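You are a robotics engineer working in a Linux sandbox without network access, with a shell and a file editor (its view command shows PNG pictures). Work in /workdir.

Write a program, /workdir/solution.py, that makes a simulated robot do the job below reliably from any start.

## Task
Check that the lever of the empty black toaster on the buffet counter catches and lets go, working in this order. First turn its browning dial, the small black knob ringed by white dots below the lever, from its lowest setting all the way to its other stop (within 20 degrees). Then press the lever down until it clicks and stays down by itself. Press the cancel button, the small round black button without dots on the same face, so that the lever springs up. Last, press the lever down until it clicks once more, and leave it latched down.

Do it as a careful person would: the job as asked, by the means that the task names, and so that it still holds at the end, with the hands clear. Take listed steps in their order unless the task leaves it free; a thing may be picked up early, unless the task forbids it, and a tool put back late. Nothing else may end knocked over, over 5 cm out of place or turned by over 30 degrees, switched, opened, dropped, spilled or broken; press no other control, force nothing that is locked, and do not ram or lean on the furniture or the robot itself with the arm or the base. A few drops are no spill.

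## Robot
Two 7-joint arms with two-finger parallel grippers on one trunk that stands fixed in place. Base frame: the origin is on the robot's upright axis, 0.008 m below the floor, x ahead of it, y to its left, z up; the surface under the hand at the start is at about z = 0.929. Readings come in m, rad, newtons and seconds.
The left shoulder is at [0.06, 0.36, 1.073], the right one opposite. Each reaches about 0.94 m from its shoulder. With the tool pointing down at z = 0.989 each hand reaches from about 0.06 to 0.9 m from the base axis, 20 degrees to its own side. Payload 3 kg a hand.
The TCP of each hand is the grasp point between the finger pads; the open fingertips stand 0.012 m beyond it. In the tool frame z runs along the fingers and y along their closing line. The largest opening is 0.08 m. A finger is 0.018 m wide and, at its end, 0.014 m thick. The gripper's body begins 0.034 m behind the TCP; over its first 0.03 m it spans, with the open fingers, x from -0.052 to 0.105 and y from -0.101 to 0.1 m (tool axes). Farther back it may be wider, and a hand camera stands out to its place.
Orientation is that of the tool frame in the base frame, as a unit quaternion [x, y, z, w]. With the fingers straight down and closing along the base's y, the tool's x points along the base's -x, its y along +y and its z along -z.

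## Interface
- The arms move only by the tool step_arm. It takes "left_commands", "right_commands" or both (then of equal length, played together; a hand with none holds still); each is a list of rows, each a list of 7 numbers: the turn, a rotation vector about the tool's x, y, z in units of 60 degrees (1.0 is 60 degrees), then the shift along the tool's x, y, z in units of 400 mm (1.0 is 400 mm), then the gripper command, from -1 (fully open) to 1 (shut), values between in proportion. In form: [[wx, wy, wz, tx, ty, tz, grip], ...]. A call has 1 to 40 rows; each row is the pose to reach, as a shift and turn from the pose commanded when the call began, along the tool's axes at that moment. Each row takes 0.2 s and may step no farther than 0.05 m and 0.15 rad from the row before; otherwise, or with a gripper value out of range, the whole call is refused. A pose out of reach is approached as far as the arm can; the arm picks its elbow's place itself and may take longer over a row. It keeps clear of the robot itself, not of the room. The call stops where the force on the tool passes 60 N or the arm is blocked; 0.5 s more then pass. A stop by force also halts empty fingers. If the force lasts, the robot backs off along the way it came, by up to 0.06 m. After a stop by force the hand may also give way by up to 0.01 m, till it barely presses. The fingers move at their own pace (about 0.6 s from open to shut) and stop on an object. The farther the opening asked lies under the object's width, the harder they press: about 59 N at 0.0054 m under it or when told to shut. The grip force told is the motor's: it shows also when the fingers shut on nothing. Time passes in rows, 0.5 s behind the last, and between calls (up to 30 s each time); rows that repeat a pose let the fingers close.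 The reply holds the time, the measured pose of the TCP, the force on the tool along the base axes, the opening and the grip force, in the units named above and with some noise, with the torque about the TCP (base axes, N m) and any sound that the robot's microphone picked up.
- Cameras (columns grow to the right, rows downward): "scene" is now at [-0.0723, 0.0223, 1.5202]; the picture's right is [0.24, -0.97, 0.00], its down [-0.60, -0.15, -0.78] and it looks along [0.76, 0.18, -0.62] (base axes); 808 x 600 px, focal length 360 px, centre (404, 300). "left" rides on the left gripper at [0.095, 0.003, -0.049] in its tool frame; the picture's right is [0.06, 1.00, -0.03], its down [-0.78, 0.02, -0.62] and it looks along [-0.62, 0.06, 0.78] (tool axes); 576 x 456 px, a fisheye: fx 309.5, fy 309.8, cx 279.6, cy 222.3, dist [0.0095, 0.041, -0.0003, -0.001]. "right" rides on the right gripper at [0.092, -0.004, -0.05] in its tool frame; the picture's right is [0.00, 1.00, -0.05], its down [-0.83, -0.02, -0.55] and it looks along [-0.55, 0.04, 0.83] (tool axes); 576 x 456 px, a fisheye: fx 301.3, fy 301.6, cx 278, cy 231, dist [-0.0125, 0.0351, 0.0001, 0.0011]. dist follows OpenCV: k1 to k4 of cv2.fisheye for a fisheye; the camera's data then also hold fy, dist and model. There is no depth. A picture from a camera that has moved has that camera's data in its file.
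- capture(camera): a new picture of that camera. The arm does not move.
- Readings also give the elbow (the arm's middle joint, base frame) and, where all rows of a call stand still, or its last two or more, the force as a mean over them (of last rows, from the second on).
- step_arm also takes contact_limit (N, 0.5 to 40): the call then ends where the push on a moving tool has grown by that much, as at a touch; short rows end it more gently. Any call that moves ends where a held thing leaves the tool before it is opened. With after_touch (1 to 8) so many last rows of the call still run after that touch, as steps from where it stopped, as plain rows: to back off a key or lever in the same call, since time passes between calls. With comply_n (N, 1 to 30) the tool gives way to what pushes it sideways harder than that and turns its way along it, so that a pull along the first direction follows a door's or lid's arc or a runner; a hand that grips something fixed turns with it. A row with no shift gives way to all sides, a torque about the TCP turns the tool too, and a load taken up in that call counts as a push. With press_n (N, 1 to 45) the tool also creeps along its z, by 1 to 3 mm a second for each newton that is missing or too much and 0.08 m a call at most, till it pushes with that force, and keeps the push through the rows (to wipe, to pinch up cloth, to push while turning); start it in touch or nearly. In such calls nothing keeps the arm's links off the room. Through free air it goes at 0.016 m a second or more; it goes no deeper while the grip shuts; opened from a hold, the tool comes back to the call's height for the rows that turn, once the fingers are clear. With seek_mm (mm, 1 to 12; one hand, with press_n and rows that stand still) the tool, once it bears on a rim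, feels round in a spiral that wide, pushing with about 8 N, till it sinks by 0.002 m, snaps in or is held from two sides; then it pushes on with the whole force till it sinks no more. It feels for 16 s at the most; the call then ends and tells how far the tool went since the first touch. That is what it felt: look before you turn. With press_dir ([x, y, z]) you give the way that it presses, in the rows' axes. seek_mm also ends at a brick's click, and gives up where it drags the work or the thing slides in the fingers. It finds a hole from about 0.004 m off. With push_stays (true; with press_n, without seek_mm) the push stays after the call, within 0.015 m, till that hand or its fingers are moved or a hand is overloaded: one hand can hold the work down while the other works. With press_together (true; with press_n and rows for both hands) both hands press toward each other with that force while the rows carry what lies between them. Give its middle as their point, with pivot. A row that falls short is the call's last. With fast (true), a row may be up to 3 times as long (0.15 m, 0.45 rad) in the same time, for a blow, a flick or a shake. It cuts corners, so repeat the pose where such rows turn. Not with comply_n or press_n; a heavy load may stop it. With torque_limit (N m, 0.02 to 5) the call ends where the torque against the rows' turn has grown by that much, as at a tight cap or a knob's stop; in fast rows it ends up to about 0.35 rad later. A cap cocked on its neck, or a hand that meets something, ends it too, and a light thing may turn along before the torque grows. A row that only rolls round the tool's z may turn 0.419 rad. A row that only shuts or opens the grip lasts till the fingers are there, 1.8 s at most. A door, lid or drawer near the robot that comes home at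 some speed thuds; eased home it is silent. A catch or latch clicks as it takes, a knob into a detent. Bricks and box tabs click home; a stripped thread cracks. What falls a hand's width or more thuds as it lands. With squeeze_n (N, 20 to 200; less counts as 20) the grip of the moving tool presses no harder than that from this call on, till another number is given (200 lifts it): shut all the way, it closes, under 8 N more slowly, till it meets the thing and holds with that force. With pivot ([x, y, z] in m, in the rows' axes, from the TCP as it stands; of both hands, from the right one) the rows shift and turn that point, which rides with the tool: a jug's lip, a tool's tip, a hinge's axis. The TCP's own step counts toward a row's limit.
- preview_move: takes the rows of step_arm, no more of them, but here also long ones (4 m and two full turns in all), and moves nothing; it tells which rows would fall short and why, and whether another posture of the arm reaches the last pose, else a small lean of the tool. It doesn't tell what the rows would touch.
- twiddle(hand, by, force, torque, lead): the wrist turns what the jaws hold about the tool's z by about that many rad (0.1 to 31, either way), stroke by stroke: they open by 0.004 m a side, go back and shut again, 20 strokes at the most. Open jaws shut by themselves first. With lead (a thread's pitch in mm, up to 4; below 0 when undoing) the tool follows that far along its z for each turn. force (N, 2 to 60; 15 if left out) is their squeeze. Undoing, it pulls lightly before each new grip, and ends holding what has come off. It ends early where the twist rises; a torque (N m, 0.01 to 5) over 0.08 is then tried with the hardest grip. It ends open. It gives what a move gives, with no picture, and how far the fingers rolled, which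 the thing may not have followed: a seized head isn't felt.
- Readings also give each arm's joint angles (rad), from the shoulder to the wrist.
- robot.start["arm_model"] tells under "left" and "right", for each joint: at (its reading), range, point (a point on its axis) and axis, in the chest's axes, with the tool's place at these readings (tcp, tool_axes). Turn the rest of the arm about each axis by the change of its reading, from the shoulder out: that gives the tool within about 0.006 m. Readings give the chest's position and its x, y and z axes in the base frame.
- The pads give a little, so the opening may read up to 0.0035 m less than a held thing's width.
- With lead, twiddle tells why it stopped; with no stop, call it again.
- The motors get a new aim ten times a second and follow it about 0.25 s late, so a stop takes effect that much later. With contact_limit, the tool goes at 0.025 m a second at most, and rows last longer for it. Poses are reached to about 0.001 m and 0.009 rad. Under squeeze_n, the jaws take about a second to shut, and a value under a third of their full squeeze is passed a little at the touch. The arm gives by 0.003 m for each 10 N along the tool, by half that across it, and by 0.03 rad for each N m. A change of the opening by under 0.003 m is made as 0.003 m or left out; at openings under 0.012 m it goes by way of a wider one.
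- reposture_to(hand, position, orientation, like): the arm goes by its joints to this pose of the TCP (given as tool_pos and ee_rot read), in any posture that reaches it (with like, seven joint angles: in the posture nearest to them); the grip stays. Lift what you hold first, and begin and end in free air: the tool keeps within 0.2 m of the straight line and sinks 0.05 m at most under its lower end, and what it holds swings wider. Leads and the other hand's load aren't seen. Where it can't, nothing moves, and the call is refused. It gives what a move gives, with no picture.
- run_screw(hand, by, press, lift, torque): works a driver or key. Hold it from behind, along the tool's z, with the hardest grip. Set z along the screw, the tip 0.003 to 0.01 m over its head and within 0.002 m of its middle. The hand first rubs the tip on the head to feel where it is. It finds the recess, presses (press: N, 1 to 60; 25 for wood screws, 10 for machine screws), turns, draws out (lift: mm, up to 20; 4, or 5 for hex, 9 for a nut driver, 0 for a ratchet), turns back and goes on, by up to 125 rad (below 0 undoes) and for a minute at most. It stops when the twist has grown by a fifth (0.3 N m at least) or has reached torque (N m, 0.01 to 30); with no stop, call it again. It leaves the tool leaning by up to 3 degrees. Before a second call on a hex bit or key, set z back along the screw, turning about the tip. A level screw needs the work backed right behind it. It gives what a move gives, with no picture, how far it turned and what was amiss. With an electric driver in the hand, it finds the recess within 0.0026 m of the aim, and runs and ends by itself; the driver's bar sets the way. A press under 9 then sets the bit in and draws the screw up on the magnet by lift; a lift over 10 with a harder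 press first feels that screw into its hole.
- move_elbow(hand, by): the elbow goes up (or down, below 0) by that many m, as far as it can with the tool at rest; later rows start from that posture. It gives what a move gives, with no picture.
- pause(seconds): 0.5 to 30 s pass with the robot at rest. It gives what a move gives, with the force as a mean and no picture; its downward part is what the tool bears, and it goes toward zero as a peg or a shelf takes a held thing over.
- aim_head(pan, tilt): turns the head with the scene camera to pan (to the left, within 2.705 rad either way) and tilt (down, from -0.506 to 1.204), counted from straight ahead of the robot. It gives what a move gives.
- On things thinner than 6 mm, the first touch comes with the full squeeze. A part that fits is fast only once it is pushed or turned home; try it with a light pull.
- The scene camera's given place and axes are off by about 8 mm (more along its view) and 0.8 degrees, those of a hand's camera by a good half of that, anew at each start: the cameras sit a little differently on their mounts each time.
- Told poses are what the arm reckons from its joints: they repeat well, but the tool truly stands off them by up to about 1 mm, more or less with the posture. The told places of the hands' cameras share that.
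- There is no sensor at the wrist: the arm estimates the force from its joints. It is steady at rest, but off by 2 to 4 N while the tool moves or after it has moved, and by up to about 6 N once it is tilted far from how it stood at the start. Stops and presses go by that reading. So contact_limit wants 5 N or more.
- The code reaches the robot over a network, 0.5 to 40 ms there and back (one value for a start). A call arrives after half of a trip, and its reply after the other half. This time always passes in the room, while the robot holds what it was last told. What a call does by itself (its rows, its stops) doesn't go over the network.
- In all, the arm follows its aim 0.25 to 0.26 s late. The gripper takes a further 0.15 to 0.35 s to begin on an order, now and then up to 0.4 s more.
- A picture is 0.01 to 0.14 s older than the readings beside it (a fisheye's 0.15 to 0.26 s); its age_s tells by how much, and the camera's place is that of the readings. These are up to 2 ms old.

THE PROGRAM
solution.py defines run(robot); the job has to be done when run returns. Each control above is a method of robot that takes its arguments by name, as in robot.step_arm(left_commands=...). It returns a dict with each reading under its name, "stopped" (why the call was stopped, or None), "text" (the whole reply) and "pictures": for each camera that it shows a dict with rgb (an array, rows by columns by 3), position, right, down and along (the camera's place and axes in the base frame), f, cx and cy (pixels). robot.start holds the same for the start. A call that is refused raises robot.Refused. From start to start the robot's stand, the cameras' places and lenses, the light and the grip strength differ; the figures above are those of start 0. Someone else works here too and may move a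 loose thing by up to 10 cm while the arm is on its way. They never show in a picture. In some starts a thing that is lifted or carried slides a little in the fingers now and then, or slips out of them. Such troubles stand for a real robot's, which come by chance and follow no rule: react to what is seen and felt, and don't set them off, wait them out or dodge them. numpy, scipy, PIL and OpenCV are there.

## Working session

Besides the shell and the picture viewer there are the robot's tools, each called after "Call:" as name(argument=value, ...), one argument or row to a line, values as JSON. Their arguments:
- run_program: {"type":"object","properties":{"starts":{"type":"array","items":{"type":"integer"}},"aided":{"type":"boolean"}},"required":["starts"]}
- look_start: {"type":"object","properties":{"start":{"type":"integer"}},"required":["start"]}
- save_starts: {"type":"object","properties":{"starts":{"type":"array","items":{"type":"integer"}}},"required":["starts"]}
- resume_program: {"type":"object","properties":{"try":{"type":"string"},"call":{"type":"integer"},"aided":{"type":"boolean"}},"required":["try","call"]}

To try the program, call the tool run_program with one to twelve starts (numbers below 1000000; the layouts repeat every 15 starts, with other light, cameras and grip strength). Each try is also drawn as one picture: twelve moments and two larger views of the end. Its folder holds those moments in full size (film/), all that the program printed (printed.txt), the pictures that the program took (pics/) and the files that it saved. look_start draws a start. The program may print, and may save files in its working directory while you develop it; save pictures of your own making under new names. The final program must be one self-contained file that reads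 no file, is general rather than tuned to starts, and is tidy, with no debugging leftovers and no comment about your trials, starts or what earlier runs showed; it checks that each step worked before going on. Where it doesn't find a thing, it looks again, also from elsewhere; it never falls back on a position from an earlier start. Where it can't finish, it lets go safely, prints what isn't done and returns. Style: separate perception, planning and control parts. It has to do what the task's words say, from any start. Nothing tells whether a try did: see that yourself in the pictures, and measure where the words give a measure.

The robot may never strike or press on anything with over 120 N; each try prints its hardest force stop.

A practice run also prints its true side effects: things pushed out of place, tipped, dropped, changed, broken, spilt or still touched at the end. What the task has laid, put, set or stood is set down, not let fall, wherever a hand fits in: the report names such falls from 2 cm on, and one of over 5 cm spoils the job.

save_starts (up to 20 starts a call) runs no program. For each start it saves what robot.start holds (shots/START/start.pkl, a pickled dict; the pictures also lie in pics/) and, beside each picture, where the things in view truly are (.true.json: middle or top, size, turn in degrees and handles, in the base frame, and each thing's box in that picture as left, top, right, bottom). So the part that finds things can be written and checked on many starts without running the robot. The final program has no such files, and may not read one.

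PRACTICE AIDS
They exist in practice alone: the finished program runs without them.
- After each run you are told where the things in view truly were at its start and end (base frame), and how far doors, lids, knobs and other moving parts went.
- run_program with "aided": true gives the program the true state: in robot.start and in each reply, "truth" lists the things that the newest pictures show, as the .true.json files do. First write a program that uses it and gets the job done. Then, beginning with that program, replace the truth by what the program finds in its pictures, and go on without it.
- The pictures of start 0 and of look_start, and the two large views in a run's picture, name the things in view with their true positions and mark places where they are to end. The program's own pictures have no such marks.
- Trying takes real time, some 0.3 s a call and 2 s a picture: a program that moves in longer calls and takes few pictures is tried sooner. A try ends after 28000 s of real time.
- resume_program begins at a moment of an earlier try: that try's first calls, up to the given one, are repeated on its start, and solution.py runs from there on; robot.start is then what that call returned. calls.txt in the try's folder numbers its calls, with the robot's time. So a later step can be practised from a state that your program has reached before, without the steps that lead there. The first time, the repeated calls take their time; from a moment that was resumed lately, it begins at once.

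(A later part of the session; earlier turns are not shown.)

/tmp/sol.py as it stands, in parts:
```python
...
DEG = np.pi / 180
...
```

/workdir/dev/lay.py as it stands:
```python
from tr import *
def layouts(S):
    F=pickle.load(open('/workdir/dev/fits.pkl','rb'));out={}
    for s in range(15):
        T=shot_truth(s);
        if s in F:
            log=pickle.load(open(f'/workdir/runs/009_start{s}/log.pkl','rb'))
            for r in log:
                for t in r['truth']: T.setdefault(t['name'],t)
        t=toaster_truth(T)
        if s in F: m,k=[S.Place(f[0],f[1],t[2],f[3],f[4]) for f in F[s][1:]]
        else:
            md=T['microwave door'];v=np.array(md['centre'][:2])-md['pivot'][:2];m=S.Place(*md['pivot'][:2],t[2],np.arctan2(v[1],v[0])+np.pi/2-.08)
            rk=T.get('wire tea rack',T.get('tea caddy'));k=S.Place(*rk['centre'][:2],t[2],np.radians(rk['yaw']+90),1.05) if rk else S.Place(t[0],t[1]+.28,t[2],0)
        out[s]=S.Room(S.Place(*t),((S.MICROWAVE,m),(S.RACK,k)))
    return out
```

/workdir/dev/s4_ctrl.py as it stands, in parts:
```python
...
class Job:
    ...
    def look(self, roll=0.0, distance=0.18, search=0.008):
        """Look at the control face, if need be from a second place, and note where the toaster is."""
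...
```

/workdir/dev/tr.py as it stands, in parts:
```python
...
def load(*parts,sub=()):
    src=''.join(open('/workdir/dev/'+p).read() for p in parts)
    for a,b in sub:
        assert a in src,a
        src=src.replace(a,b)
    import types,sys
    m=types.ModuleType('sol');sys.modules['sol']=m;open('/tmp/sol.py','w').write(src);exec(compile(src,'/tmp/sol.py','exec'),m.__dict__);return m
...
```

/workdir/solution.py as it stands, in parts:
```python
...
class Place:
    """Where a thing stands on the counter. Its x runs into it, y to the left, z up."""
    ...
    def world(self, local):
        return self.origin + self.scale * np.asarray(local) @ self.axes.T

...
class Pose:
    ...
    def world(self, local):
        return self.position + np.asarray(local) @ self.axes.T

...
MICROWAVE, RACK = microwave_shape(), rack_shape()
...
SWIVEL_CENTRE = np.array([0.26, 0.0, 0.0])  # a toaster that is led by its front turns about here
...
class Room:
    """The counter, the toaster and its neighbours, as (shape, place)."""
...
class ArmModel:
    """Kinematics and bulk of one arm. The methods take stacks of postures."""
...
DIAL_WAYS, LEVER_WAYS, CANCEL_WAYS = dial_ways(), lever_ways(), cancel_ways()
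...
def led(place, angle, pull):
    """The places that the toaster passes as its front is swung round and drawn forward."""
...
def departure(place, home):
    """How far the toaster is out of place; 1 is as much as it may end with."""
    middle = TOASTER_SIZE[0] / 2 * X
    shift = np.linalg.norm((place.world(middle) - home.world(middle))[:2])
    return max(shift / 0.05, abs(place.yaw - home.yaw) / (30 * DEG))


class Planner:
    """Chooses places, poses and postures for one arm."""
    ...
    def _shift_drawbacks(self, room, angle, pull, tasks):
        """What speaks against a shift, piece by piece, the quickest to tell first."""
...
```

```bash
cd /workdir; cat dev/s4_ctrl.py
```

```text
# =============================================================================
# Control
# =============================================================================

WRIST_PLAY = 2.5 * DEG  # by this much the knob falls short of each stroke


class Hand:
    """Moves one hand and keeps its latest readings."""

    def __init__(self, robot, side):
        self.robot, self.side, self.reading = robot, side, robot.pause(seconds=0.5)
        self.aim, self.asked_opening = self.pose, self.opening

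    @property
    def pose(self):
        return Pose(np.array(self.reading[self.side + "_tool_pos"]),
                    Rotation.from_quat(self.reading[self.side + "_ee_rot"]).as_matrix())

    @property
    def posture(self):
        return np.array(self.reading[self.side + "_joint angles"])

    @property
    def opening(self):
        return self.reading[self.side + "_opening"]

    @property
    def heard(self):
        return str(self.reading.get("heard", ""))

    def picture(self):
        self.reading = self.robot.pause(seconds=0.5)  # pictures lag behind the readings
        return self.robot.capture(camera=self.side)["pictures"][self.side]

    def move(self, goal, step=0.01, turn_step=0.12, **options):
        """Go straight to a pose, by at most `step` and `turn_step` a row. False if stopped on the way."""
        poses = self.aim.steps_to(goal, step, turn_step)
        grip = np.clip(1 - 2 * self.asked_opening / WIDEST, -1, 1)
        for part in (poses[first:first + 40] for first in range(0, len(poses), 40)):
            rows = np.array([[*rotvec(self.aim.axes.T @ pose.axes) / (60 * DEG),
                              *(pose.position - self.aim.position) @ self.aim.axes / 0.4, grip] for pose in part])
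            if not self._note(self.robot.step_arm(**{self.side + "_commands": rows.tolist()}, **options), part[-1]):
                return False
        return True

    def grip(self, opening):
        """Open or shut the fingers; they press as lightly as they can."""
        if opening != self.asked_opening:
            self.asked_opening = opening
            self.move(self.aim, squeeze_n=20)

    def reposture(self, goal, posture):
        """Go to a pose by the joints, in about this posture. False if the arm refuses."""
        try:
            reading = self.robot.reposture_to(hand=self.side, position=goal.position.tolist(), like=posture.tolist(),
                                              orientation=Rotation.from_matrix(goal.axes).as_quat().tolist())
        except self.robot.Refused:
            return False
        if not self._note(reading, goal):
            raise Unfinished("the arm was stopped on its way")
        return True

    def _note(self, reading, goal):
        self.reading = reading
        self.aim = self.pose if reading["stopped"] else goal
        return not reading["stopped"]


class Job:
    """The steps of the job. Each checks its own outcome and raises Unfinished if that is wrong."""

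    def __init__(self, robot):
        self.robot = robot
        self.hand = self.planner = self.tracker = None
        self.neighbours = ()
        self.home = None  # where the toaster stood before the robot moved it
        self.way_out = None  # the shift that takes the hand back to free air

    @property
    def toaster(self):
        return self.tracker.place

    @property
    def room(self):
        return Room(self.toaster, self.neighbours)

    # ---- getting about ----

    def approach(self, ways, room=None):
        """Bring the hand to the beginning of the best of these ways, and give that way."""
        room = room or self.room
        for passed_over in (0, 1, 4, 9):
            options = self.planner.approaches(room, self.hand.posture, ways)
            way, route = next(islice(options, passed_over, None), (None, None))
            if way is None:
                break
            goals = [*map(self.planner.arm.pose, route[:-1]), room.toaster.pose(way.poses[0])]
            if all(self.hand.reposture(goal, posture) for goal, posture in zip(goals, route)):
                self.hand.grip(way.opening)
                return way
        raise Unfinished("the arm finds no free way to the toaster")

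    def go_in(self, pose):
        """The last stretch up to the toaster, given up at any touch."""
        self.way_out = self.hand.aim.position - pose.position
        if not self.hand.move(pose, contact_limit=7):
            raise Unfinished("the hand met something on its way in")

    def back_out(self):
        """Let go and draw back the way that the hand came in."""
        if self.way_out is not None:
            if self.hand.opening > self.hand.asked_opening + 0.003:
                self.hand.grip(CLEAR_OPENING)
            self.hand.move(self.hand.aim.shifted(self.way_out))
            self.tracker.expect(self.toaster, 0.002)
            self.way_out = None

    def withdraw(self):
        self.approach(self.planner.viewpoints(self.room, 0.0, 0.33))

    # ---- looking ----

    def spot_toaster(self):
        """Find the toaster with the head's camera, the hands drawn out of its view."""
        for side, y in (("left", 0.58), ("right", -0.58)):
            hand = Hand(self.robot, side)
            hand.move(Pose(np.array([0.3, y, 1.37]), hand.aim.axes), step=0.04)
        for pan, tilt in ((0.05, 0.55), (0.35, 0.45), (-0.3, 0.45), (0.8, 0.55), (-0.8, 0.55)):
            self.robot.aim_head(pan=pan, tilt=tilt)
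            view = View(self.robot.capture(camera="scene")["pictures"]["scene"])
            place = find_toaster(view, ROUGH_COUNTER_Z, height_errors=(-0.025, 0, 0.025))
            if place:
                return place
        raise Unfinished("the toaster is nowhere to be seen")

    def overlook(self, place):
        """Take pictures of the toaster from above, starting from its rough place. Gives tracker and pictures."""
        pictures, tracker = [], None
        for side in (0, 1, -1) * 2:
            self.approach(survey_ways(place, side), Room(place, ((UNSEEN, replace(place, yaw=0.0)),)))
            picture = self.hand.picture()
            if tracker is None:
                found = find_toaster(View(picture), place.z, place.world(PLATE_CENTRE)[:2], (0.3, 0.3))
                tracker = found and ToasterTracker(found)
            if tracker and tracker.add(picture, 0.012):
                pictures, place = [*pictures, picture], tracker.place
            else:
                pictures, tracker = [], None
            if len(pictures) == 3:
                return tracker, pictures
        raise Unfinished("the hand's camera doesn't find the toaster")

    def survey(self):
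        """Find the toaster and its neighbours afresh, and how the working hand's camera sits."""
        if self.tracker:
            self.approach(survey_ways(self.toaster, 0))
            self.tracker = None
        place = self.spot_toaster()
        self.hand = Hand(self.robot, working_side(self.robot.start, place))
        self.planner = Planner(ArmModel(self.robot.start, self.hand.side))
        self.tracker, pictures = self.overlook(place)
        self.neighbours = find_neighbours([*map(self.tracker.view, pictures)], self.toaster)
        for roll, distance in ((0, 0.28), (-55 * DEG, 0.18), (55 * DEG, 0.18), (0, 0.18)):
            pictures.append(self.look(roll, distance, 0.012).picture)
        self.neighbours = find_neighbours([*map(self.tracker.view, pictures)], self.toaster)

    def look(self, roll=0.0, distance=0.18, search=0.008):
        """Look at the control face, if need be from a second place, and note where the toaster is."""
        ways = self.planner.viewpoints(self.room, roll, distance)
        for _ in range(2):
            tried = self.approach(ways).poses[0].position
            picture = self.hand.picture()
            if self.tracker.add(picture, search):
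                return self.tracker.view(picture)
            self.tracker.expect(self.toaster, search)
            ways = [way for way in ways if np.linalg.norm(way.poses[0].position - tried) > 0.04]
        raise Unfinished("the toaster is not where it was")

    # ---- working ----

    def make_room(self, tasks, farthest):
        """See that the hand has room for the tasks, with the toaster no farther out of place than given."""
        for tries_left in (3, 2, 1, 0):
            shift = self.planner.shift(self.room, self.home or self.toaster, tasks, farthest)
            if shift is not None and not any(shift):
                return
            if shift is None or not tries_left or lever_is_down(self.look(), self.toaster):
                raise Unfinished("the toaster can't be placed so that the hand has room")
            self.lead_toaster(*shift)
            self.look(distance=0.28, search=0.012)

    def lead_toaster(self, angle, pull):
        """Pinch the raised lever's tab and slide the toaster along by it."""
        way = self.approach(list(leading_ways(angle, pull)))
        grasp, *path = (self.toaster.pose(pose) for pose in way.poses[1:-1])
        self.home = self.home or self.toaster
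        self.go_in(grasp)
        self.hand.grip(0)
        for pose, place in zip(path, led(self.toaster, angle, pull)[1:]):
            if abs(self.hand.opening - LEVER_SIZE[2]) > 0.006:
                raise Unfinished("the fingers don't hold the lever's tab")
            if not self.hand.move(pose, contact_limit=20):
                raise Unfinished("the toaster doesn't slide")
            self.tracker.expect(place, 0.005)
        self.back_out()

    def turn_dial(self):
        """Turn the knob clockwise till its pointer is seen at the far stop."""
        for tries_left in (3, 2, 1, 0):
            missing = DIAL_RANGE - dial_angle(self.look(), self.toaster)
            if missing < 8 * DEG:
                return
            if not tries_left:
                raise Unfinished("the dial doesn't go to its stop")
            self.make_room((DIAL_WAYS, CANCEL_WAYS, LEVER_WAYS), 2.4)
            self.twist_knob(missing + 6 * DEG)

    def twist_knob(self, angle):
        """Turn the knob by an angle in short strokes. At its stop the light pinch slips."""
        first = self.toaster.pose(self.approach(DIAL_WAYS).poses[1])
        strokes = int(np.ceil(angle / (STROKE - WRIST_PLAY)))
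        last = first.turned(self.toaster.axes[:, 0], angle / strokes + WRIST_PLAY, self.toaster.world(DIAL))
        self.go_in(first)
        for _ in range(strokes):
            self.hand.grip(CLEAR_OPENING)
            self.hand.move(first)
            self.hand.grip(0)
            holds = abs(self.hand.opening - DIAL_DIAMETER) < 0.005
            if not (holds and self.hand.move(last, turn_step=0.05, torque_limit=0.6)):
                break
        self.back_out()

    def latch(self):
        """Press the lever all the way down till it is seen to stay there."""
        for extra in (0.002, 0.005, 0.008, None):
            if lever_is_down(self.look(), self.toaster):
                return
            if extra is None:
                raise Unfinished("the lever doesn't stay down")
            above, bottom, lifted = (self.toaster.pose(pose) for pose in self.approach(LEVER_WAYS).poses[1:4])
            self.go_in(above)
            if self.hand.move(bottom.shifted(-extra * Z), contact_limit=40):
                self.hand.move(lifted)
            else:
                self.hand.move(above)
            self.back_out()

    def cancel(self):
        """Press the cancel button bit by bit till the lever pops, and see that it is up."""
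        self.latch()
        for deepest in (0.005, 0.007, 0.009):
            touch, inward = self.toaster.pose(self.approach(CANCEL_WAYS).poses[1]), self.toaster.axes[:, 0]
            self.go_in(touch.shifted(-0.003 * inward))
            for depth in np.arange(0.001, deepest, 0.001):
                if not self.hand.move(touch.shifted(depth * inward)) or "pop" in self.hand.heard:
                    break
            self.back_out()
            if not lever_is_down(self.look(), self.toaster):
                return
        raise Unfinished("the lever doesn't spring up")

    def put_back(self):
        self.make_room((LEVER_WAYS,), 0.8)


def run(robot):
    job = Job(robot)
    steps = [("turn the dial to its stop", job.turn_dial),
             ("latch the lever", job.latch),
             ("release it with the cancel button", job.cancel),
             ("leave the toaster in its place", job.put_back),
             ("latch the lever again", job.latch),
             ("withdraw the hand", job.withdraw)]
    for _ in range(4):
        try:
            job.survey()
            while steps:
                steps[0][1]()
                del steps[0]
            print("Done: the dial is at its stop and the lever latched, let go and latched again.")
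            return
        except (Unfinished, robot.Refused) as trouble:
            print(f"Interrupted: {trouble}.")
            job.back_out()
    print("Not done: " + "; ".join(name for name, _ in steps) + ".")
```

```bash
cd /workdir; python - <<'E'
import re
p='dev/s4_ctrl.py'; s=open(p).read()
old='''        for roll, distance in ((0, 0.28), (-55 * DEG, 0.18), (55 * DEG, 0.18), (0, 0.18)):
            pictures.append(self.look(roll, distance, 0.012).picture)
'''
new='''        pictures.append(self.look(distance=0.28, search=0.012).picture)
        for roll in (-55 * DEG, 55 * DEG):
            with suppress(NotSeen):  # these views only refine the camera's mount
                pictures.append(self.look(roll, search=0.012).picture)
        pictures.append(self.look(search=0.012).picture)
'''
assert old in s
print(open('dev/rep.py').read())
E
```

```text
import sys,glob,re,pickle,numpy as np
for d in sorted(glob.glob(f'/workdir/runs/{sys.argv[1]}_start*'),key=lambda d:int(d.split('start')[1])):
    L=open(d+'/o.txt').read().split('\n');o=[]
    for l in L:
        if l.startswith('SHIFT'): o.append(re.sub(r' |\[\[.*','',l[5:]).replace('dep',''))
        elif l.startswith('SEE dial'): a=l.split();o.append('D%d/%s'%(round(float(a[2])*57.3),a[3]))
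        elif l.startswith('SEE lever'): a=l.split();o.append(('v' if a[2]=='True' else '^')+('' if a[3]=='None' or (a[2]=='True')==(float(a[3])>.03) else 'WRONG'))
        elif l.startswith('LOOK') and 'False' in l: o.append('LOST'+l.split()[1])
        elif l.startswith('REFUSED'): o.append('REF')
        elif 'stopped' in l: o.append('STOP')
        elif 'pop' in l: o.append('pop')
    E=[np.array(re.search(r'err \[(.*?)\]',l).group(1).split(),float) for l in L if l.startswith('LOOK') and 'err [' in l][6:]
    F=[np.linalg.norm(np.array(re.search(r'F \[(.*?)\]',l).group(1).split(),float)) for l in L if ' F [' in l]
    sc=[float(l.split()[-1]) for l in L if l.startswith('NEIGH')]
    print(d.split('start')[1],' '.join(o),'| F%.0f'%max(F),'sc%.2f'%min(sc or [0]),np.abs(E).max(0).round(1) if E else '')
```

Call:
run_program(
  starts=[5,10],
  aided=true,
)

```text
start 5: the program ran to its end; ended at 282 s after 173 calls; force stops 0; side effects: none; picture: runs/013_start5/film.png
truly, at the start (base frame, m): toaster browning dial middle [0.728, 0.171, 0.966], turned to 0.0 degrees (shut 0.0, open 250.0); toaster lever middle [0.793, 0.264, 1.054], slid to -0.0 (shut 0.0, open 0.076); microwave door middle [0.616, -0.083, 1.081], turned to 0.0 degrees (shut 0.0, open 100.0); dispenser napkin middle [0.759, -0.236, 1.317], its own corners [[0.704, -0.162, 1.317], [0.702, -0.301, 1.318], [0.81, -0.308, 1.318], [0.812, -0.17, 1.319]], 100% lying open; napkin dispenser middle [0.759, -0.233, 1.307], turned -90.0 degrees; dispenser napkin middle [0.763, -0.236, 1.316], its own corners [[0.708, -0.162, 1.316], [0.706, -0.301, 1.316], [0.814, -0.308, 1.318], [0.816, -0.17, 1.316]], 100% lying open; wrapped napkin refill middle [0.759, -0.233, 1.277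], turned -90.0 degrees; microwave time dial middle [0.593, -0.333, 1.087], turned to 0.0 degrees (shut 0.0, open 330.0); tea sachet middle [0.652, 0.451, 0.943], turned -66.0 degrees
truly, at the end (base frame, m): toaster browning dial middle [0.674, 0.201, 0.966], turned to 250.0 degrees (shut 0.0, open 250.0); toaster lever middle [0.761, 0.273, 0.978], slid to 0.0754 (shut 0.0, open 0.076); toaster cancel button middle [0.653, 0.257, 0.966], slid to -0.0 (shut 0.0, open 0.002); microwave door middle [0.616, -0.083, 1.081], turned to 0.0 degrees (shut 0.0, open 100.0); toaster middle [0.79, 0.286, 1.023], turned -66.0 degrees; microwave turntable middle [0.797, -0.09, 0.976], turned to 0.0 degrees (shut 0.0, open 90.0); breakfast plate middle [0.839, 0.016, 1.23], turned -142.0 degrees; breakfast plate middle [0.838, 0.015, 1.237], turned -145.0 degrees; breakfast plate middle [0.839, 0.015, 1.244], turned -147.0 degrees; breakfast plate middle [0.839, 0.016, 1.25], turned -141.0 degrees; stirrer drawer middle [0.62, 0.381, 0.764], slid to 0.0 (shut 0.0, open 0.38)
truly, parts that move: toaster browning dial turns from 0 (shut) to 250 (open) degrees: 0 at the start, 0 to 250 on the way, 250 at the end; toaster lever slides from 0 (shut) to 76 (open) mm: -0 at the start, -0 to 75.4 on the way, 75.4 at the end; microwave door turns from 0 (shut) to 100 (open) degrees: 0 at the start, 0 to 0 on the way, 0 at the end; microwave time dial turns from 0 (shut) to 330 (open) degrees: 0 at the start, 0 to 0 on the way, 0 at the end; microwave turntable turns from 0 (shut) to 90 (open) degrees: 0 at the start, 0 to 0 on the way, 0 at the end; toaster cancel button slides from 0 (shut) to 2 (open) mm: -0 at the start, -0 to 0.5 on the way, -0 at the end; stirrer drawer slides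 from 0 (shut) to 380 (open) mm: 0 at the start, 0 to 0 on the way, 0 at the end; microwave stop button slides from 0 (shut) to 2 (open) mm: -0 at the start, -0 to -0 on the way, -0 at the end
Done: the dial is at its stop and the lever latched, let go and latched again.

start 10: the program ran to its end; ended at 448 s after 255 calls; force stops 0; side effects: toaster was pushed out of place; picture: runs/013_start10/film.png
truly, at the start (base frame, m): toaster browning dial middle [0.676, -0.016, 0.967], turned to 0.0 degrees (shut 0.0, open 250.0); toaster lever middle [0.752, 0.069, 1.055], slid to -0.0 (shut 0.0, open 0.076); toaster cancel button middle [0.647, 0.036, 0.967], slid to -0.0 (shut 0.0, open 0.002); microwave door middle [0.612, -0.295, 1.082], turned to 0.0 degrees (shut 0.0, open 100.0); breakfast plate middle [0.752, -0.191, 1.252], turned -74.0 degrees; breakfast plate middle [0.753, -0.192, 1.245], turned -80.0 degrees; breakfast plate middle [0.753, -0.192, 1.238], turned -78.0 degrees; breakfast plate middle [0.753, -0.192, 1.232], turned -75.0 degrees; wrapped napkin refill middle [0.767, -0.433, 1.278], turned -85.0 degrees; dispenser napkin middle [0.767, -0.436, 1.318], its own corners [[0.706, -0.367, 1.318], [0.715, -0.505, 1.319], [0.823, -0.504, 1.319], [0.814, -0.365, 1.32]], 100% lying open; napkin dispenser middle [0.767, -0.433, 1.308], turned -85.0 degrees; dispenser napkin middle [0.771, -0.435, 1.317], its own corners [[0.71, -0.366, 1.317], [0.719, -0.505, 1.317], [0.827, -0.503, 1.319], [0.818, -0.365, 1.317]], 100% lying open; microwave time dial middle [0.609, -0.546, 1.088], turned to 0.0 degrees (shut 0.0, open 330.0); microwave stop button middle [0.616, -0.523, 0.979], slid to -0.0 (shut 0.0, open 0.002);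 microwave turntable middle [0.793, -0.287, 0.977], turned to 0.0 degrees (shut 0.0, open 90.0); tea caddy middle [0.679, 0.278, 0.988], turned -49.0 degrees
truly, at the end (base frame, m): toaster browning dial middle [0.569, -0.01, 0.967], turned to 250.0 degrees (shut 0.0, open 250.0); toaster lever middle [0.66, 0.058, 1.055], slid to -0.0 (shut 0.0, open 0.076); toaster cancel button middle [0.551, 0.048, 0.967], slid to -0.0 (shut 0.0, open 0.002); toaster middle [0.689, 0.069, 1.024], turned -69.0 degrees; microwave door middle [0.612, -0.295, 1.082], turned to 0.0 degrees (shut 0.0, open 100.0); tea sachet middle [0.668, 0.228, 0.943], turned -51.0 degrees; stirrer drawer middle [0.578, 0.168, 0.766], slid to 0.0 (shut 0.0, open 0.38); tea sachet middle [0.625, 0.279, 0.943], turned -51.0 degrees; tea caddy middle [0.678, 0.281, 0.988], turned -50.0 degrees; wire tea rack middle [0.678, 0.281, 1.041], turned -51.0 degrees; breakfast plate middle [0.753, -0.192, 1.232], turned -75.0 degrees; breakfast plate middle [0.753, -0.192, 1.238], turned -78.0 degrees; breakfast plate middle [0.753, -0.192, 1.245], turned -80.0 degrees; breakfast plate middle [0.752, -0.191, 1.252], turned -74.0 degrees; tea sachet middle [0.732, 0.281, 0.943], turned -51.0 degrees; tea sachet middle [0.689, 0.333, 0.943], turned -50.0 degrees
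truly, parts that move: toaster browning dial turns from 0 (shut) to 250 (open) degrees: 0 at the start, 0 to 250 on the way, 250 at the end; toaster lever slides from 0 (shut) to 76 (open) mm: -0 at the start, -0 to 76 on the way, -0 at the end; toaster cancel button slides from 0 (shut) to 2 (open) mm: -0 at the start, -0 to 0.8 on the way, -0 at the end; microwave door turns from 0 (shut) to 100 (open) degrees: 0 at the start, 0 to 0 on the way, 0 at the end; microwave time dial turns from 0 (shut) to 330 (open) degrees: 0 at the start, 0 to 0 on the way, 0 at the end; microwave stop button slides from 0 (shut) to 2 (open) mm: -0 at the start, -0 to -0 on the way, -0 at the end; microwave turntable turns from 0 (shut) to 90 (open) degrees: 0 at the start, 0 to 0 on the way, 0 at the end; stirrer drawer slides from 0 (shut) to 380 (open) mm: 0 at the start, 0 to 0 on the way, 0 at the end
Interrupted: the toaster can't be placed so that the hand has room.
Interrupted: the toaster can't be placed so that the hand has room.
Interrupted: the toaster can't be placed so that the hand has room.
Interrupted: the toaster can't be placed so that the hand has room.
Not done: leave the toaster in its place; latch the lever again; withdraw the hand.
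```

```bash
cd /workdir; python dev/rep.py 013; grep -v '^   ' runs/013_start10/o.txt | cut -c1-200 | head -80
```

```text
5 D0/0.0 (-26,40)0.00 ^ (0,0)1.39 D248/250.0 ^ v v pop ^ (14,-20)1.33 ^ (0,0)0.54 ^ v | F11 sc0.11 [1.4 1.3 0.3 0.7]
10 D1/0.0 (-12,90)0.00 ^ (0,0)1.81 D250/250.0 ^ v v pop ^ None1.79 None1.79 None1.80 None1.80 | F9 sc0.09 [1.4 7.  7.2 0.5]
LOOK 0 True 44 err [ 1.59  6.68 -6.89  0.39] at [666.2   18.81 922.11  33.51] mnt [ 0.02  0.12 -0.19  3.02  0.8   1.01]
LOOK 1 True 34 err [ 0.47  2.46 -5.38  0.4 ] at [665.08  14.58 923.62  33.52] mnt [-1.61 -0.39 -0.4   2.11 -4.58  1.67]
LOOK 2 True 36 err [-0.67  0.2  -6.62 -0.09] at [663.94  12.33 922.38  33.03] mnt [-3.11 -0.91 -1.95  4.41 -6.44  5.75]
NEIGH [ 586.   -102.23  922.38] 6 1.00 score 0.146
NEIGH [676.68 278.24 922.38] 41 0.98 score 0.143
LOOK 3 True 8 err [-0.6   0.23 -1.66 -0.06] at [664.01  12.35 927.34  33.06] mnt [-3.39  2.   -4.96  2.51 -6.09  5.47]
LOOK 4 True 6 err [-0.95  0.27 -1.26  0.15] at [663.66  12.4  927.74  33.28] mnt [-4.56  1.25 -5.62  0.82 -3.05  2.78]
LOOK 5 True 8 err [-0.96  0.27 -1.26  0.18] at [663.65  12.4  927.74  33.3 ] mnt [-4.62  1.26 -5.59  0.86 -2.91  2.61]
LOOK 6 True 8 err [-0.96  0.28 -1.24  0.18] at [663.64  12.41 927.76  33.3 ] mnt [-4.71  1.32 -5.6   0.98 -2.68  2.66]
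NEIGH [ 583.74 -104.8   927.76] 5 1.00 score 0.094
NEIGH [678.68 275.79 927.76] 41 0.98 score 0.105
DONE survey
LOOK 7 True 8 err [-1.    0.31 -1.19  0.12] at [663.61  12.44 927.81  33.25] mnt [-4.72  1.26 -5.4   0.78 -2.69  3.23]
SEE dial_angle 0.017453292519943295 0.0
SHIFT (-12, 90) dep 0.00 [[], [], [15]]
LOOK 8 True 8 err [-1.05  0.32 -1.14  0.11] at [663.56  12.45 927.86  33.23] mnt [-4.75  1.25 -5.25  0.75 -2.65  3.44]
SEE lever_is_down False -0.0
EXPECT [637.27  12.2  927.86  30.23]
EXPECT [611.    13.32 927.86  27.23]
EXPECT [584.83  15.82 927.86  24.23]
EXPECT [558.83  19.68 927.86  21.23]
EXPECT [558.83  19.68 927.86  21.23]
LOOK 9 True 44 err [-1.25  0.18 -1.19 -0.06] at [561.91  20.16 927.81  21.11] mnt [-4.77  1.48 -5.78  1.4  -2.54  3.22]
SHIFT (0, 0) dep 1.81 [[2], [0], [0]]
DONE make_room
EXPECT [561.91  20.16 927.81  21.11]
LOOK 10 True 8 err [-1.03  0.62 -1.17 -0.02] at [562.14  20.59 927.83  21.15] mnt [-4.76  1.5  -5.73  1.46 -2.55  3.22]
SEE dial_angle 4.363323129985824 250.0
DONE turn_dial
LOOK 11 True 8 err [-0.91  0.66 -1.17 -0.18] at [562.25  20.64 927.83  20.99] mnt [-4.75  1.46 -5.69  1.36 -2.59  3.45]
SEE lever_is_down False -0.0
EXPECT [562.25  20.64 927.83  20.99]
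LOOK 12 True 8 err [-1.07  0.27 -1.15  0.04] at [562.1   20.24 927.85  21.21] mnt [-4.75  1.47 -5.62  1.35 -2.6   3.54]
SEE lever_is_down True 0.0754
DONE latch
LOOK 13 True 8 err [-0.7   0.31 -1.14 -0.24] at [562.47  20.29 927.86  20.93] mnt [-4.75  1.48 -5.58  1.4  -2.6   3.57]
SEE lever_is_down True 0.0754
DONE latch
EXPECT [562.47  20.29 927.86  20.93]
LOOK 14 True 8 err [-0.83  0.66 -1.13 -0.54] at [562.34  20.63 927.87  20.63] mnt [-4.75  1.5  -5.55  1.44 -2.59  3.47]
SEE lever_is_down False -0.0
DONE cancel
SHIFT None dep 1.79 [[0]]
LOOK 15 True 44 err [ 1.37  6.51 -7.02  0.3 ] at [564.54  26.49 921.98  21.47] mnt [ 0.02  0.14 -0.23  3.32  0.22  0.31]
LOOK 16 True 32 err [ 0.25  2.69 -5.65  0.26] at [563.42  22.67 923.35  21.43] mnt [-1.35 -0.62 -0.98  2.06 -4.81  0.39]
LOOK 17 True 36 err [-1.34  2.44 -6.15 -0.06] at [561.83  22.42 922.85  21.11] mnt [-1.8  -1.26 -2.58  3.44 -4.55  3.27]
NEIGH [ 587.32 -101.66  922.85] 6 1.00 score 0.158
NEIGH [674.49 282.72 922.85] 41 0.99 score 0.138
LOOK 18 True 8 err [-0.35  0.61 -1.36 -0.28] at [562.82  20.58 927.64  20.89] mnt [-4.    0.23 -5.06 -1.56 -4.79  6.34]
LOOK 19 True 8 err [-0.34  0.9  -1.65 -0.18] at [562.82  20.87 927.35  20.99] mnt [-5.52  1.37 -4.43  1.25 -1.02  5.15]
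LOOK 20 True 8 err [-0.66  0.82 -1.11 -0.13] at [562.5   20.8  927.89  21.04] mnt [-4.88  0.86 -5.5  -0.15 -2.24  4.61]
LOOK 21 True 8 err [-0.75  0.79 -0.97 -0.1 ] at [562.42  20.77 928.03  21.07] mnt [-4.96  0.95 -5.36 -0.04 -2.08  4.36]
NEIGH [ 584.38 -104.15  928.03] 5 1.00 score 0.115
NEIGH [673.75 283.56 928.03] 40 0.99 score 0.097
DONE survey
SHIFT None dep 1.79 [[0]]
LOOK 22 True 44 err [ 1.1   6.96 -7.1   0.19] at [564.26  26.93 921.9   21.36] mnt [ 0.02  0.15 -0.25  4.36  0.93  1.12]
LOOK 23 True 33 err [ 0.21  2.92 -5.71  0.21] at [563.37  22.9  923.29  21.38] mnt [-1.37 -0.49 -0.8   3.01 -4.45  0.76]
LOOK 24 True 36 err [-1.22  1.29 -6.55 -0.08] at [561.95  21.27 922.45  21.09] mnt [-2.38 -1.06 -2.39  4.89 -5.79  3.81]
NEIGH [ 586.74 -102.19  922.45] 6 1.00 score 0.160
NEIGH [675.16 281.18 922.45] 41 0.98 score 0.144
LOOK 25 True 8 err [-0.56  0.46 -1.2  -0.25] at [562.6   20.43 927.8   20.92] mnt [-3.62  1.38 -5.25  1.1  -5.75  5.95]
LOOK 26 True 8 err [-0.51  0.79 -1.26 -0.09] at [562.65  20.76 927.74  21.08] mnt [-5.48  1.4  -4.84  1.18 -1.09  3.94]
LOOK 27 True 8 err [-0.97  0.74 -0.77  0.01] at [562.19  20.72 928.23  21.18] mnt [-5.24  0.97 -5.7   0.14 -1.33  2.75]
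LOOK 28 True 8 err [-0.95  0.77 -0.77 -0.06] at [562.22  20.74 928.23  21.11] mnt [-5.26  0.93 -5.61  0.01 -1.36  3.31]
NEIGH [ 584.22 -103.38  928.23] 5 1.00 score 0.113
NEIGH [673.06 282.94 928.23] 40 0.99 score 0.101
DONE survey
SHIFT None dep 1.80 [[0]]
LOOK 29 True 44 err [ 1.24  5.99 -6.6   0.31] at [564.4   25.96 922.4   21.48] mnt [ 0.03  0.08 -0.14  3.84 -0.23 -0.25]
LOOK 30 True 32 err [ 1.09  3.43 -5.69  0.29] at [564.26  23.41 923.31  21.46] mnt [-0.91 -0.25 -0.32  2.55 -3.66 -0.26]
LOOK 31 True 36 err [-1.41  1.11 -7.16 -0.16] at [561.76  21.08 921.84  21.01] mnt [-2.47 -1.12 -2.85  6.12 -5.31  4.84]
NEIGH [ 586.62 -102.97  921.84] 6 0.99 score 0.162
NEIGH [673.3  282.7  921.84] 40 0.98 score 0.139
LOOK 32 True 8 err [-0.71  0.39 -1.2  -0.34] at [562.46  20.36 927.8   20.83] mnt [-3.64  1.94 -5.89  2.59 -5.34  6.81]
LOOK 33 True 8 err [-0.58  0.68 -1.17 -0.22] at [562.59  20.66 927.83  20.95] mnt [-5.17  1.49 -5.39  1.5  -1.59  5.13]
LOOK 34 True 8 err [-0.96  0.67 -0.72 -0.16] at [562.21  20.64 928.28  21.01] mnt [-4.86  1.03 -6.19  0.34 -1.98  4.45]
LOOK 35 True 8 err [-0.98  0.67 -0.68 -0.18] at [562.19  20.65 928.32  20.99] mnt [-4.92  1.02 -6.03  0.29 -1.88  4.63]
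NEIGH [ 583.66 -103.61  928.32] 5 1.00 score 0.115
NEIGH [673.42 283.72 928.32] 40 0.99 score 0.100
```

View /workdir/runs/013_start10/film.png

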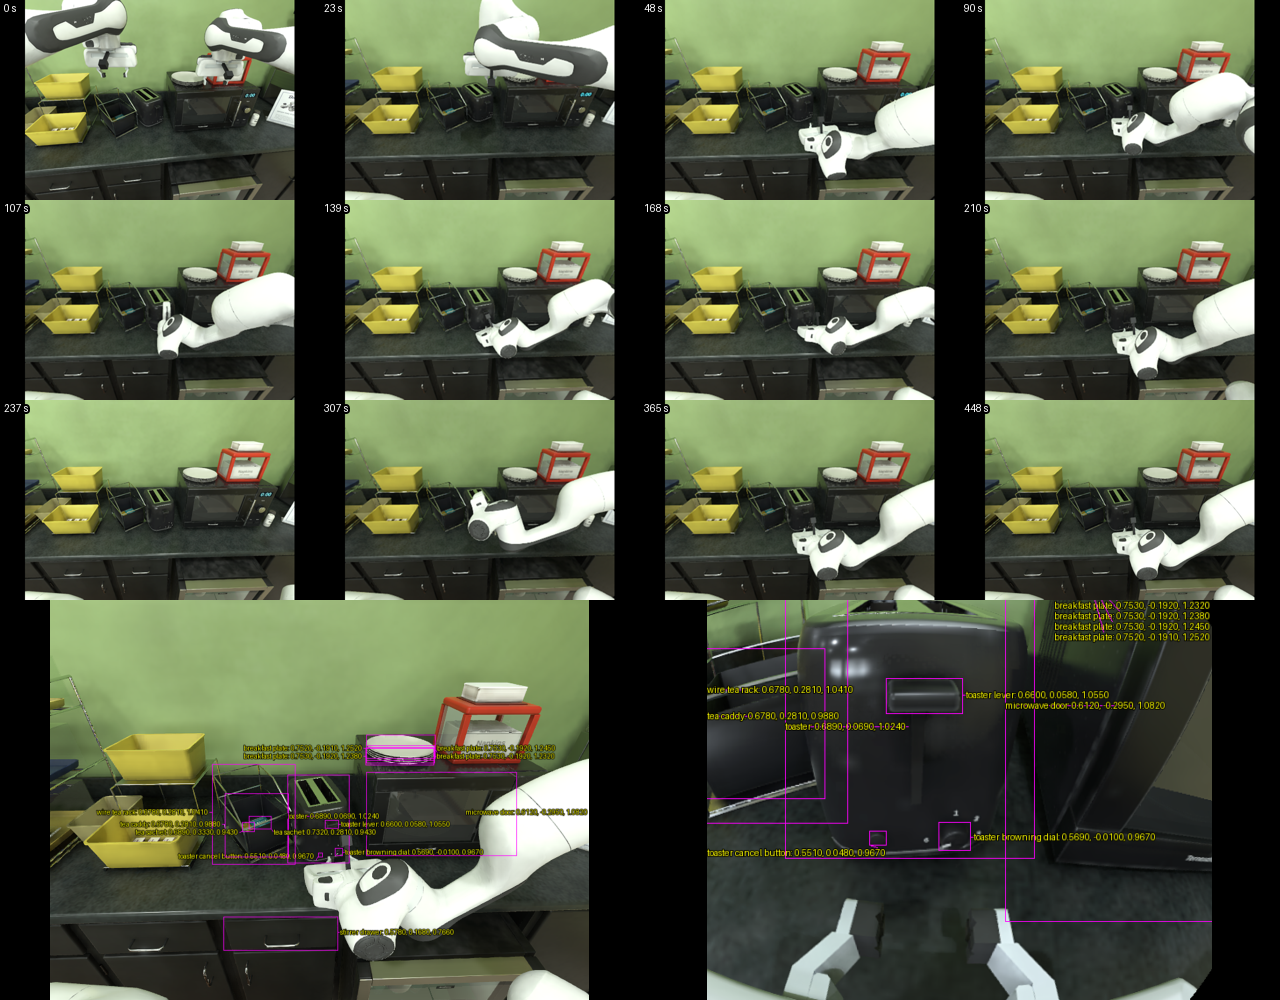

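```bash
cd /workdir; cat dev/p3.py; ls runs/013_start10 shots/10; cat > dev/p4.py <<'E'
import sys,pickle; sys.path.insert(0,'/workdir')
from solution import *
np.set_printoptions(precision=3,suppress=True)
st=pickle.load(open('/workdir/shots/10/start.pkl','rb'))
pl=Planner(ArmModel(st,'right'))
z=.9278
home=Place(.66356,.01245,z,33.23*DEG)
room=Room(Place(.56234,.02063,z,20.63*DEG),((MICROWAVE,Place(.58374,-.1048,z,5*DEG)),(RACK,Place(.67868,.27579,z,41*DEG,.98))))
for angle,pull in product(np.arange(-4,21,4)*DEG,np.arange(-10,-4)*.01):
    places=led(room.toaster,angle,pull); away=departure(places[-1],home)
    nw=places[-1].world(SWIVEL_CENTRE)[0]-home.world(SWIVEL_CENTRE)[0]
    if away<.8:
        d=[]
        for x in pl._shift_drawbacks(room,angle,pull,(LEVER_WAYS,)):
            d.append(x*1e3)
            if x==np.inf: break
        print(round(angle/DEG),round(pull,2),'%.2f %.3f'%(away,nw),np.round(d))
E
python dev/p4.py
```

```text
from lay import *
import time,sys
np.set_printoptions(precision=1,suppress=True,linewidth=160)
S=load('s1_base.py','s2_perc.py','s3_plan.py');L=layouts(S);D=S.DEG
for s,r0 in L.items():
  st=pickle.load(open(f'../shots/{s}/start.pkl','rb'))
  for h in sys.argv[1:] or ['right' if np.hypot(r0.toaster.x-.06,r0.toaster.y+.36)<.77 else 'left']:
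    arm=S.ArmModel(st,h);P=S.Planner(arm);q=np.array(st[h+'_joint angles']);r=r0;t0=time.time();o=[]
    q=arm.solve(S.aimed(np.zeros(3),r.toaster.origin+(-.2,0,.35),0,70*D,np.pi),q[None],30)[0][0]
    def go(ways,tag):
        global q
        for w,rt in P.approaches(r,q,ways):
            q=rt[-1];Q=[q]
            for p in w.poses[1:]: q=arm.solve(r.toaster.pose(p),q[None],8)[0][0];Q.append(q)
            Q=np.array(Q);g=r.gap(arm.bulk(Q,False)).min();sl=arm.slack(Q).min();hg=r.gap_to_neighbours(arm.bulk(Q,True)).min()
            o.append('%s%d'%(tag,len(rt))+('(h%d)'%(hg*1e3) if hg<.015 else '')+('(g%d)'%(g*1e3) if g<.02 else '')+('(s%.2f)'%sl if sl<.15 else ''));return
        o.append(tag+'FAIL')
    for roll in (-50,0,50): go(P.viewpoints(r,roll*D,.18),'v')
    for tasks,far in (((S.DIAL_WAYS,S.CANCEL_WAYS,S.LEVER_WAYS),2),((S.LEVER_WAYS,),.85)):
        sh=P.shift(r,r0.toaster,tasks,far)
        if sh is None: o.append('NOSHIFT');break
        o.append('[%d %d]'%(round(sh[0]/D),round(sh[1]*1e3)))
        if any(sh): go(S.leading_ways(*sh),'S');r=S.replace(r,toaster=S.led(r.toaster,*sh)[-1]);o.append('dep%.1f'%S.departure(r.toaster,r0.toaster))
        for tag,ways in zip('DCL'[-len(tasks):],tasks): go(P.viewpoints(r,0,.18),'v');go(ways,tag)
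    print(s,h[0],' '.join(o).replace('v1 ',''),'%.0fs'%(time.time()-t0))
runs/013_start10:
calls.txt
film
film.png
log.pkl
o.txt
pics
printed.txt
solution.py

shots/10:
pics
start.pkl
-4 -0.1 0.55 0.019 [ 0. 47.  0. inf]
-4 -0.09 0.55 0.010 [ 0. 48.  0. inf]
-4 -0.08 0.55 0.000 [ 0. 48.  0. inf]
-4 -0.07 0.55 -0.009 [ 0. 54.  0. inf]
-4 -0.06 0.70 -0.019 [ 0. 52.  0. inf]
0 -0.1 0.42 0.018 [ 0. 29.  1. inf]
0 -0.09 0.42 0.009 [ 0. 29.  1. inf]
0 -0.08 0.42 -0.001 [ 0. 29.  1. inf]
0 -0.07 0.46 -0.010 [ 0. 29.  1. inf]
0 -0.06 0.64 -0.019 [ 0. 29.  1. inf]
4 -0.1 0.29 0.017 [ 0. 20.  1. inf]
4 -0.09 0.29 0.008 [ 0. 22.  1. inf]
4 -0.08 0.29 -0.002 [ 0. 23.  2. inf]
4 -0.07 0.40 -0.011 [ 0. 24.  2. inf]
4 -0.06 0.59 -0.020 [ 0. 24.  2. inf]
4 -0.05 0.78 -0.029 [ 0. 24.  2. inf]
8 -0.1 0.26 0.015 [ 0. 16.  2. inf]
8 -0.09 0.15 0.006 [ 0. 17.  3. inf]
8 -0.08 0.16 -0.003 [ 0. 18.  3. inf]
8 -0.07 0.35 -0.012 [ 0. 19.  3. inf]
8 -0.06 0.55 -0.021 [ 0. 19.  3. inf]
8 -0.05 0.75 -0.030 [ 0. 19.  2. inf]
12 -0.1 0.27 0.014 [ 0. 11.  5. inf]
12 -0.09 0.09 0.005 [ 0. 12.  5. inf]
12 -0.08 0.15 -0.004 [ 0. 13.  5. inf]
12 -0.07 0.34 -0.013 [ 0. 14.  5. inf]
12 -0.06 0.54 -0.022 [ 0. 14.  5. inf]
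12 -0.05 0.74 -0.031 [ 0. 14.  5. inf]
16 -0.1 0.33 0.012 [ 0.  7.  5. inf]
16 -0.09 0.19 0.003 [ 0.  8.  5. inf]
16 -0.08 0.21 -0.005 [ 0.  8.  5. inf]
16 -0.07 0.37 -0.014 [ 0.  9.  6. inf]
16 -0.06 0.55 -0.023 [ 0.  9.  6. inf]
16 -0.05 0.74 -0.032 [ 0.  8.  6. inf]
20 -0.1 0.41 0.010 [ 0.  2.  6. inf]
20 -0.09 0.30 0.002 [ 0.  3.  6. inf]
20 -0.08 0.31 -0.007 [ 0.  3.  6. inf]
20 -0.07 0.42 -0.015 [ 0.  3.  9. inf]
20 -0.06 0.58 -0.024 [ 0.  3. 13. inf]
20 -0.05 0.76 -0.033 [ 0.  3. 21. inf]
```

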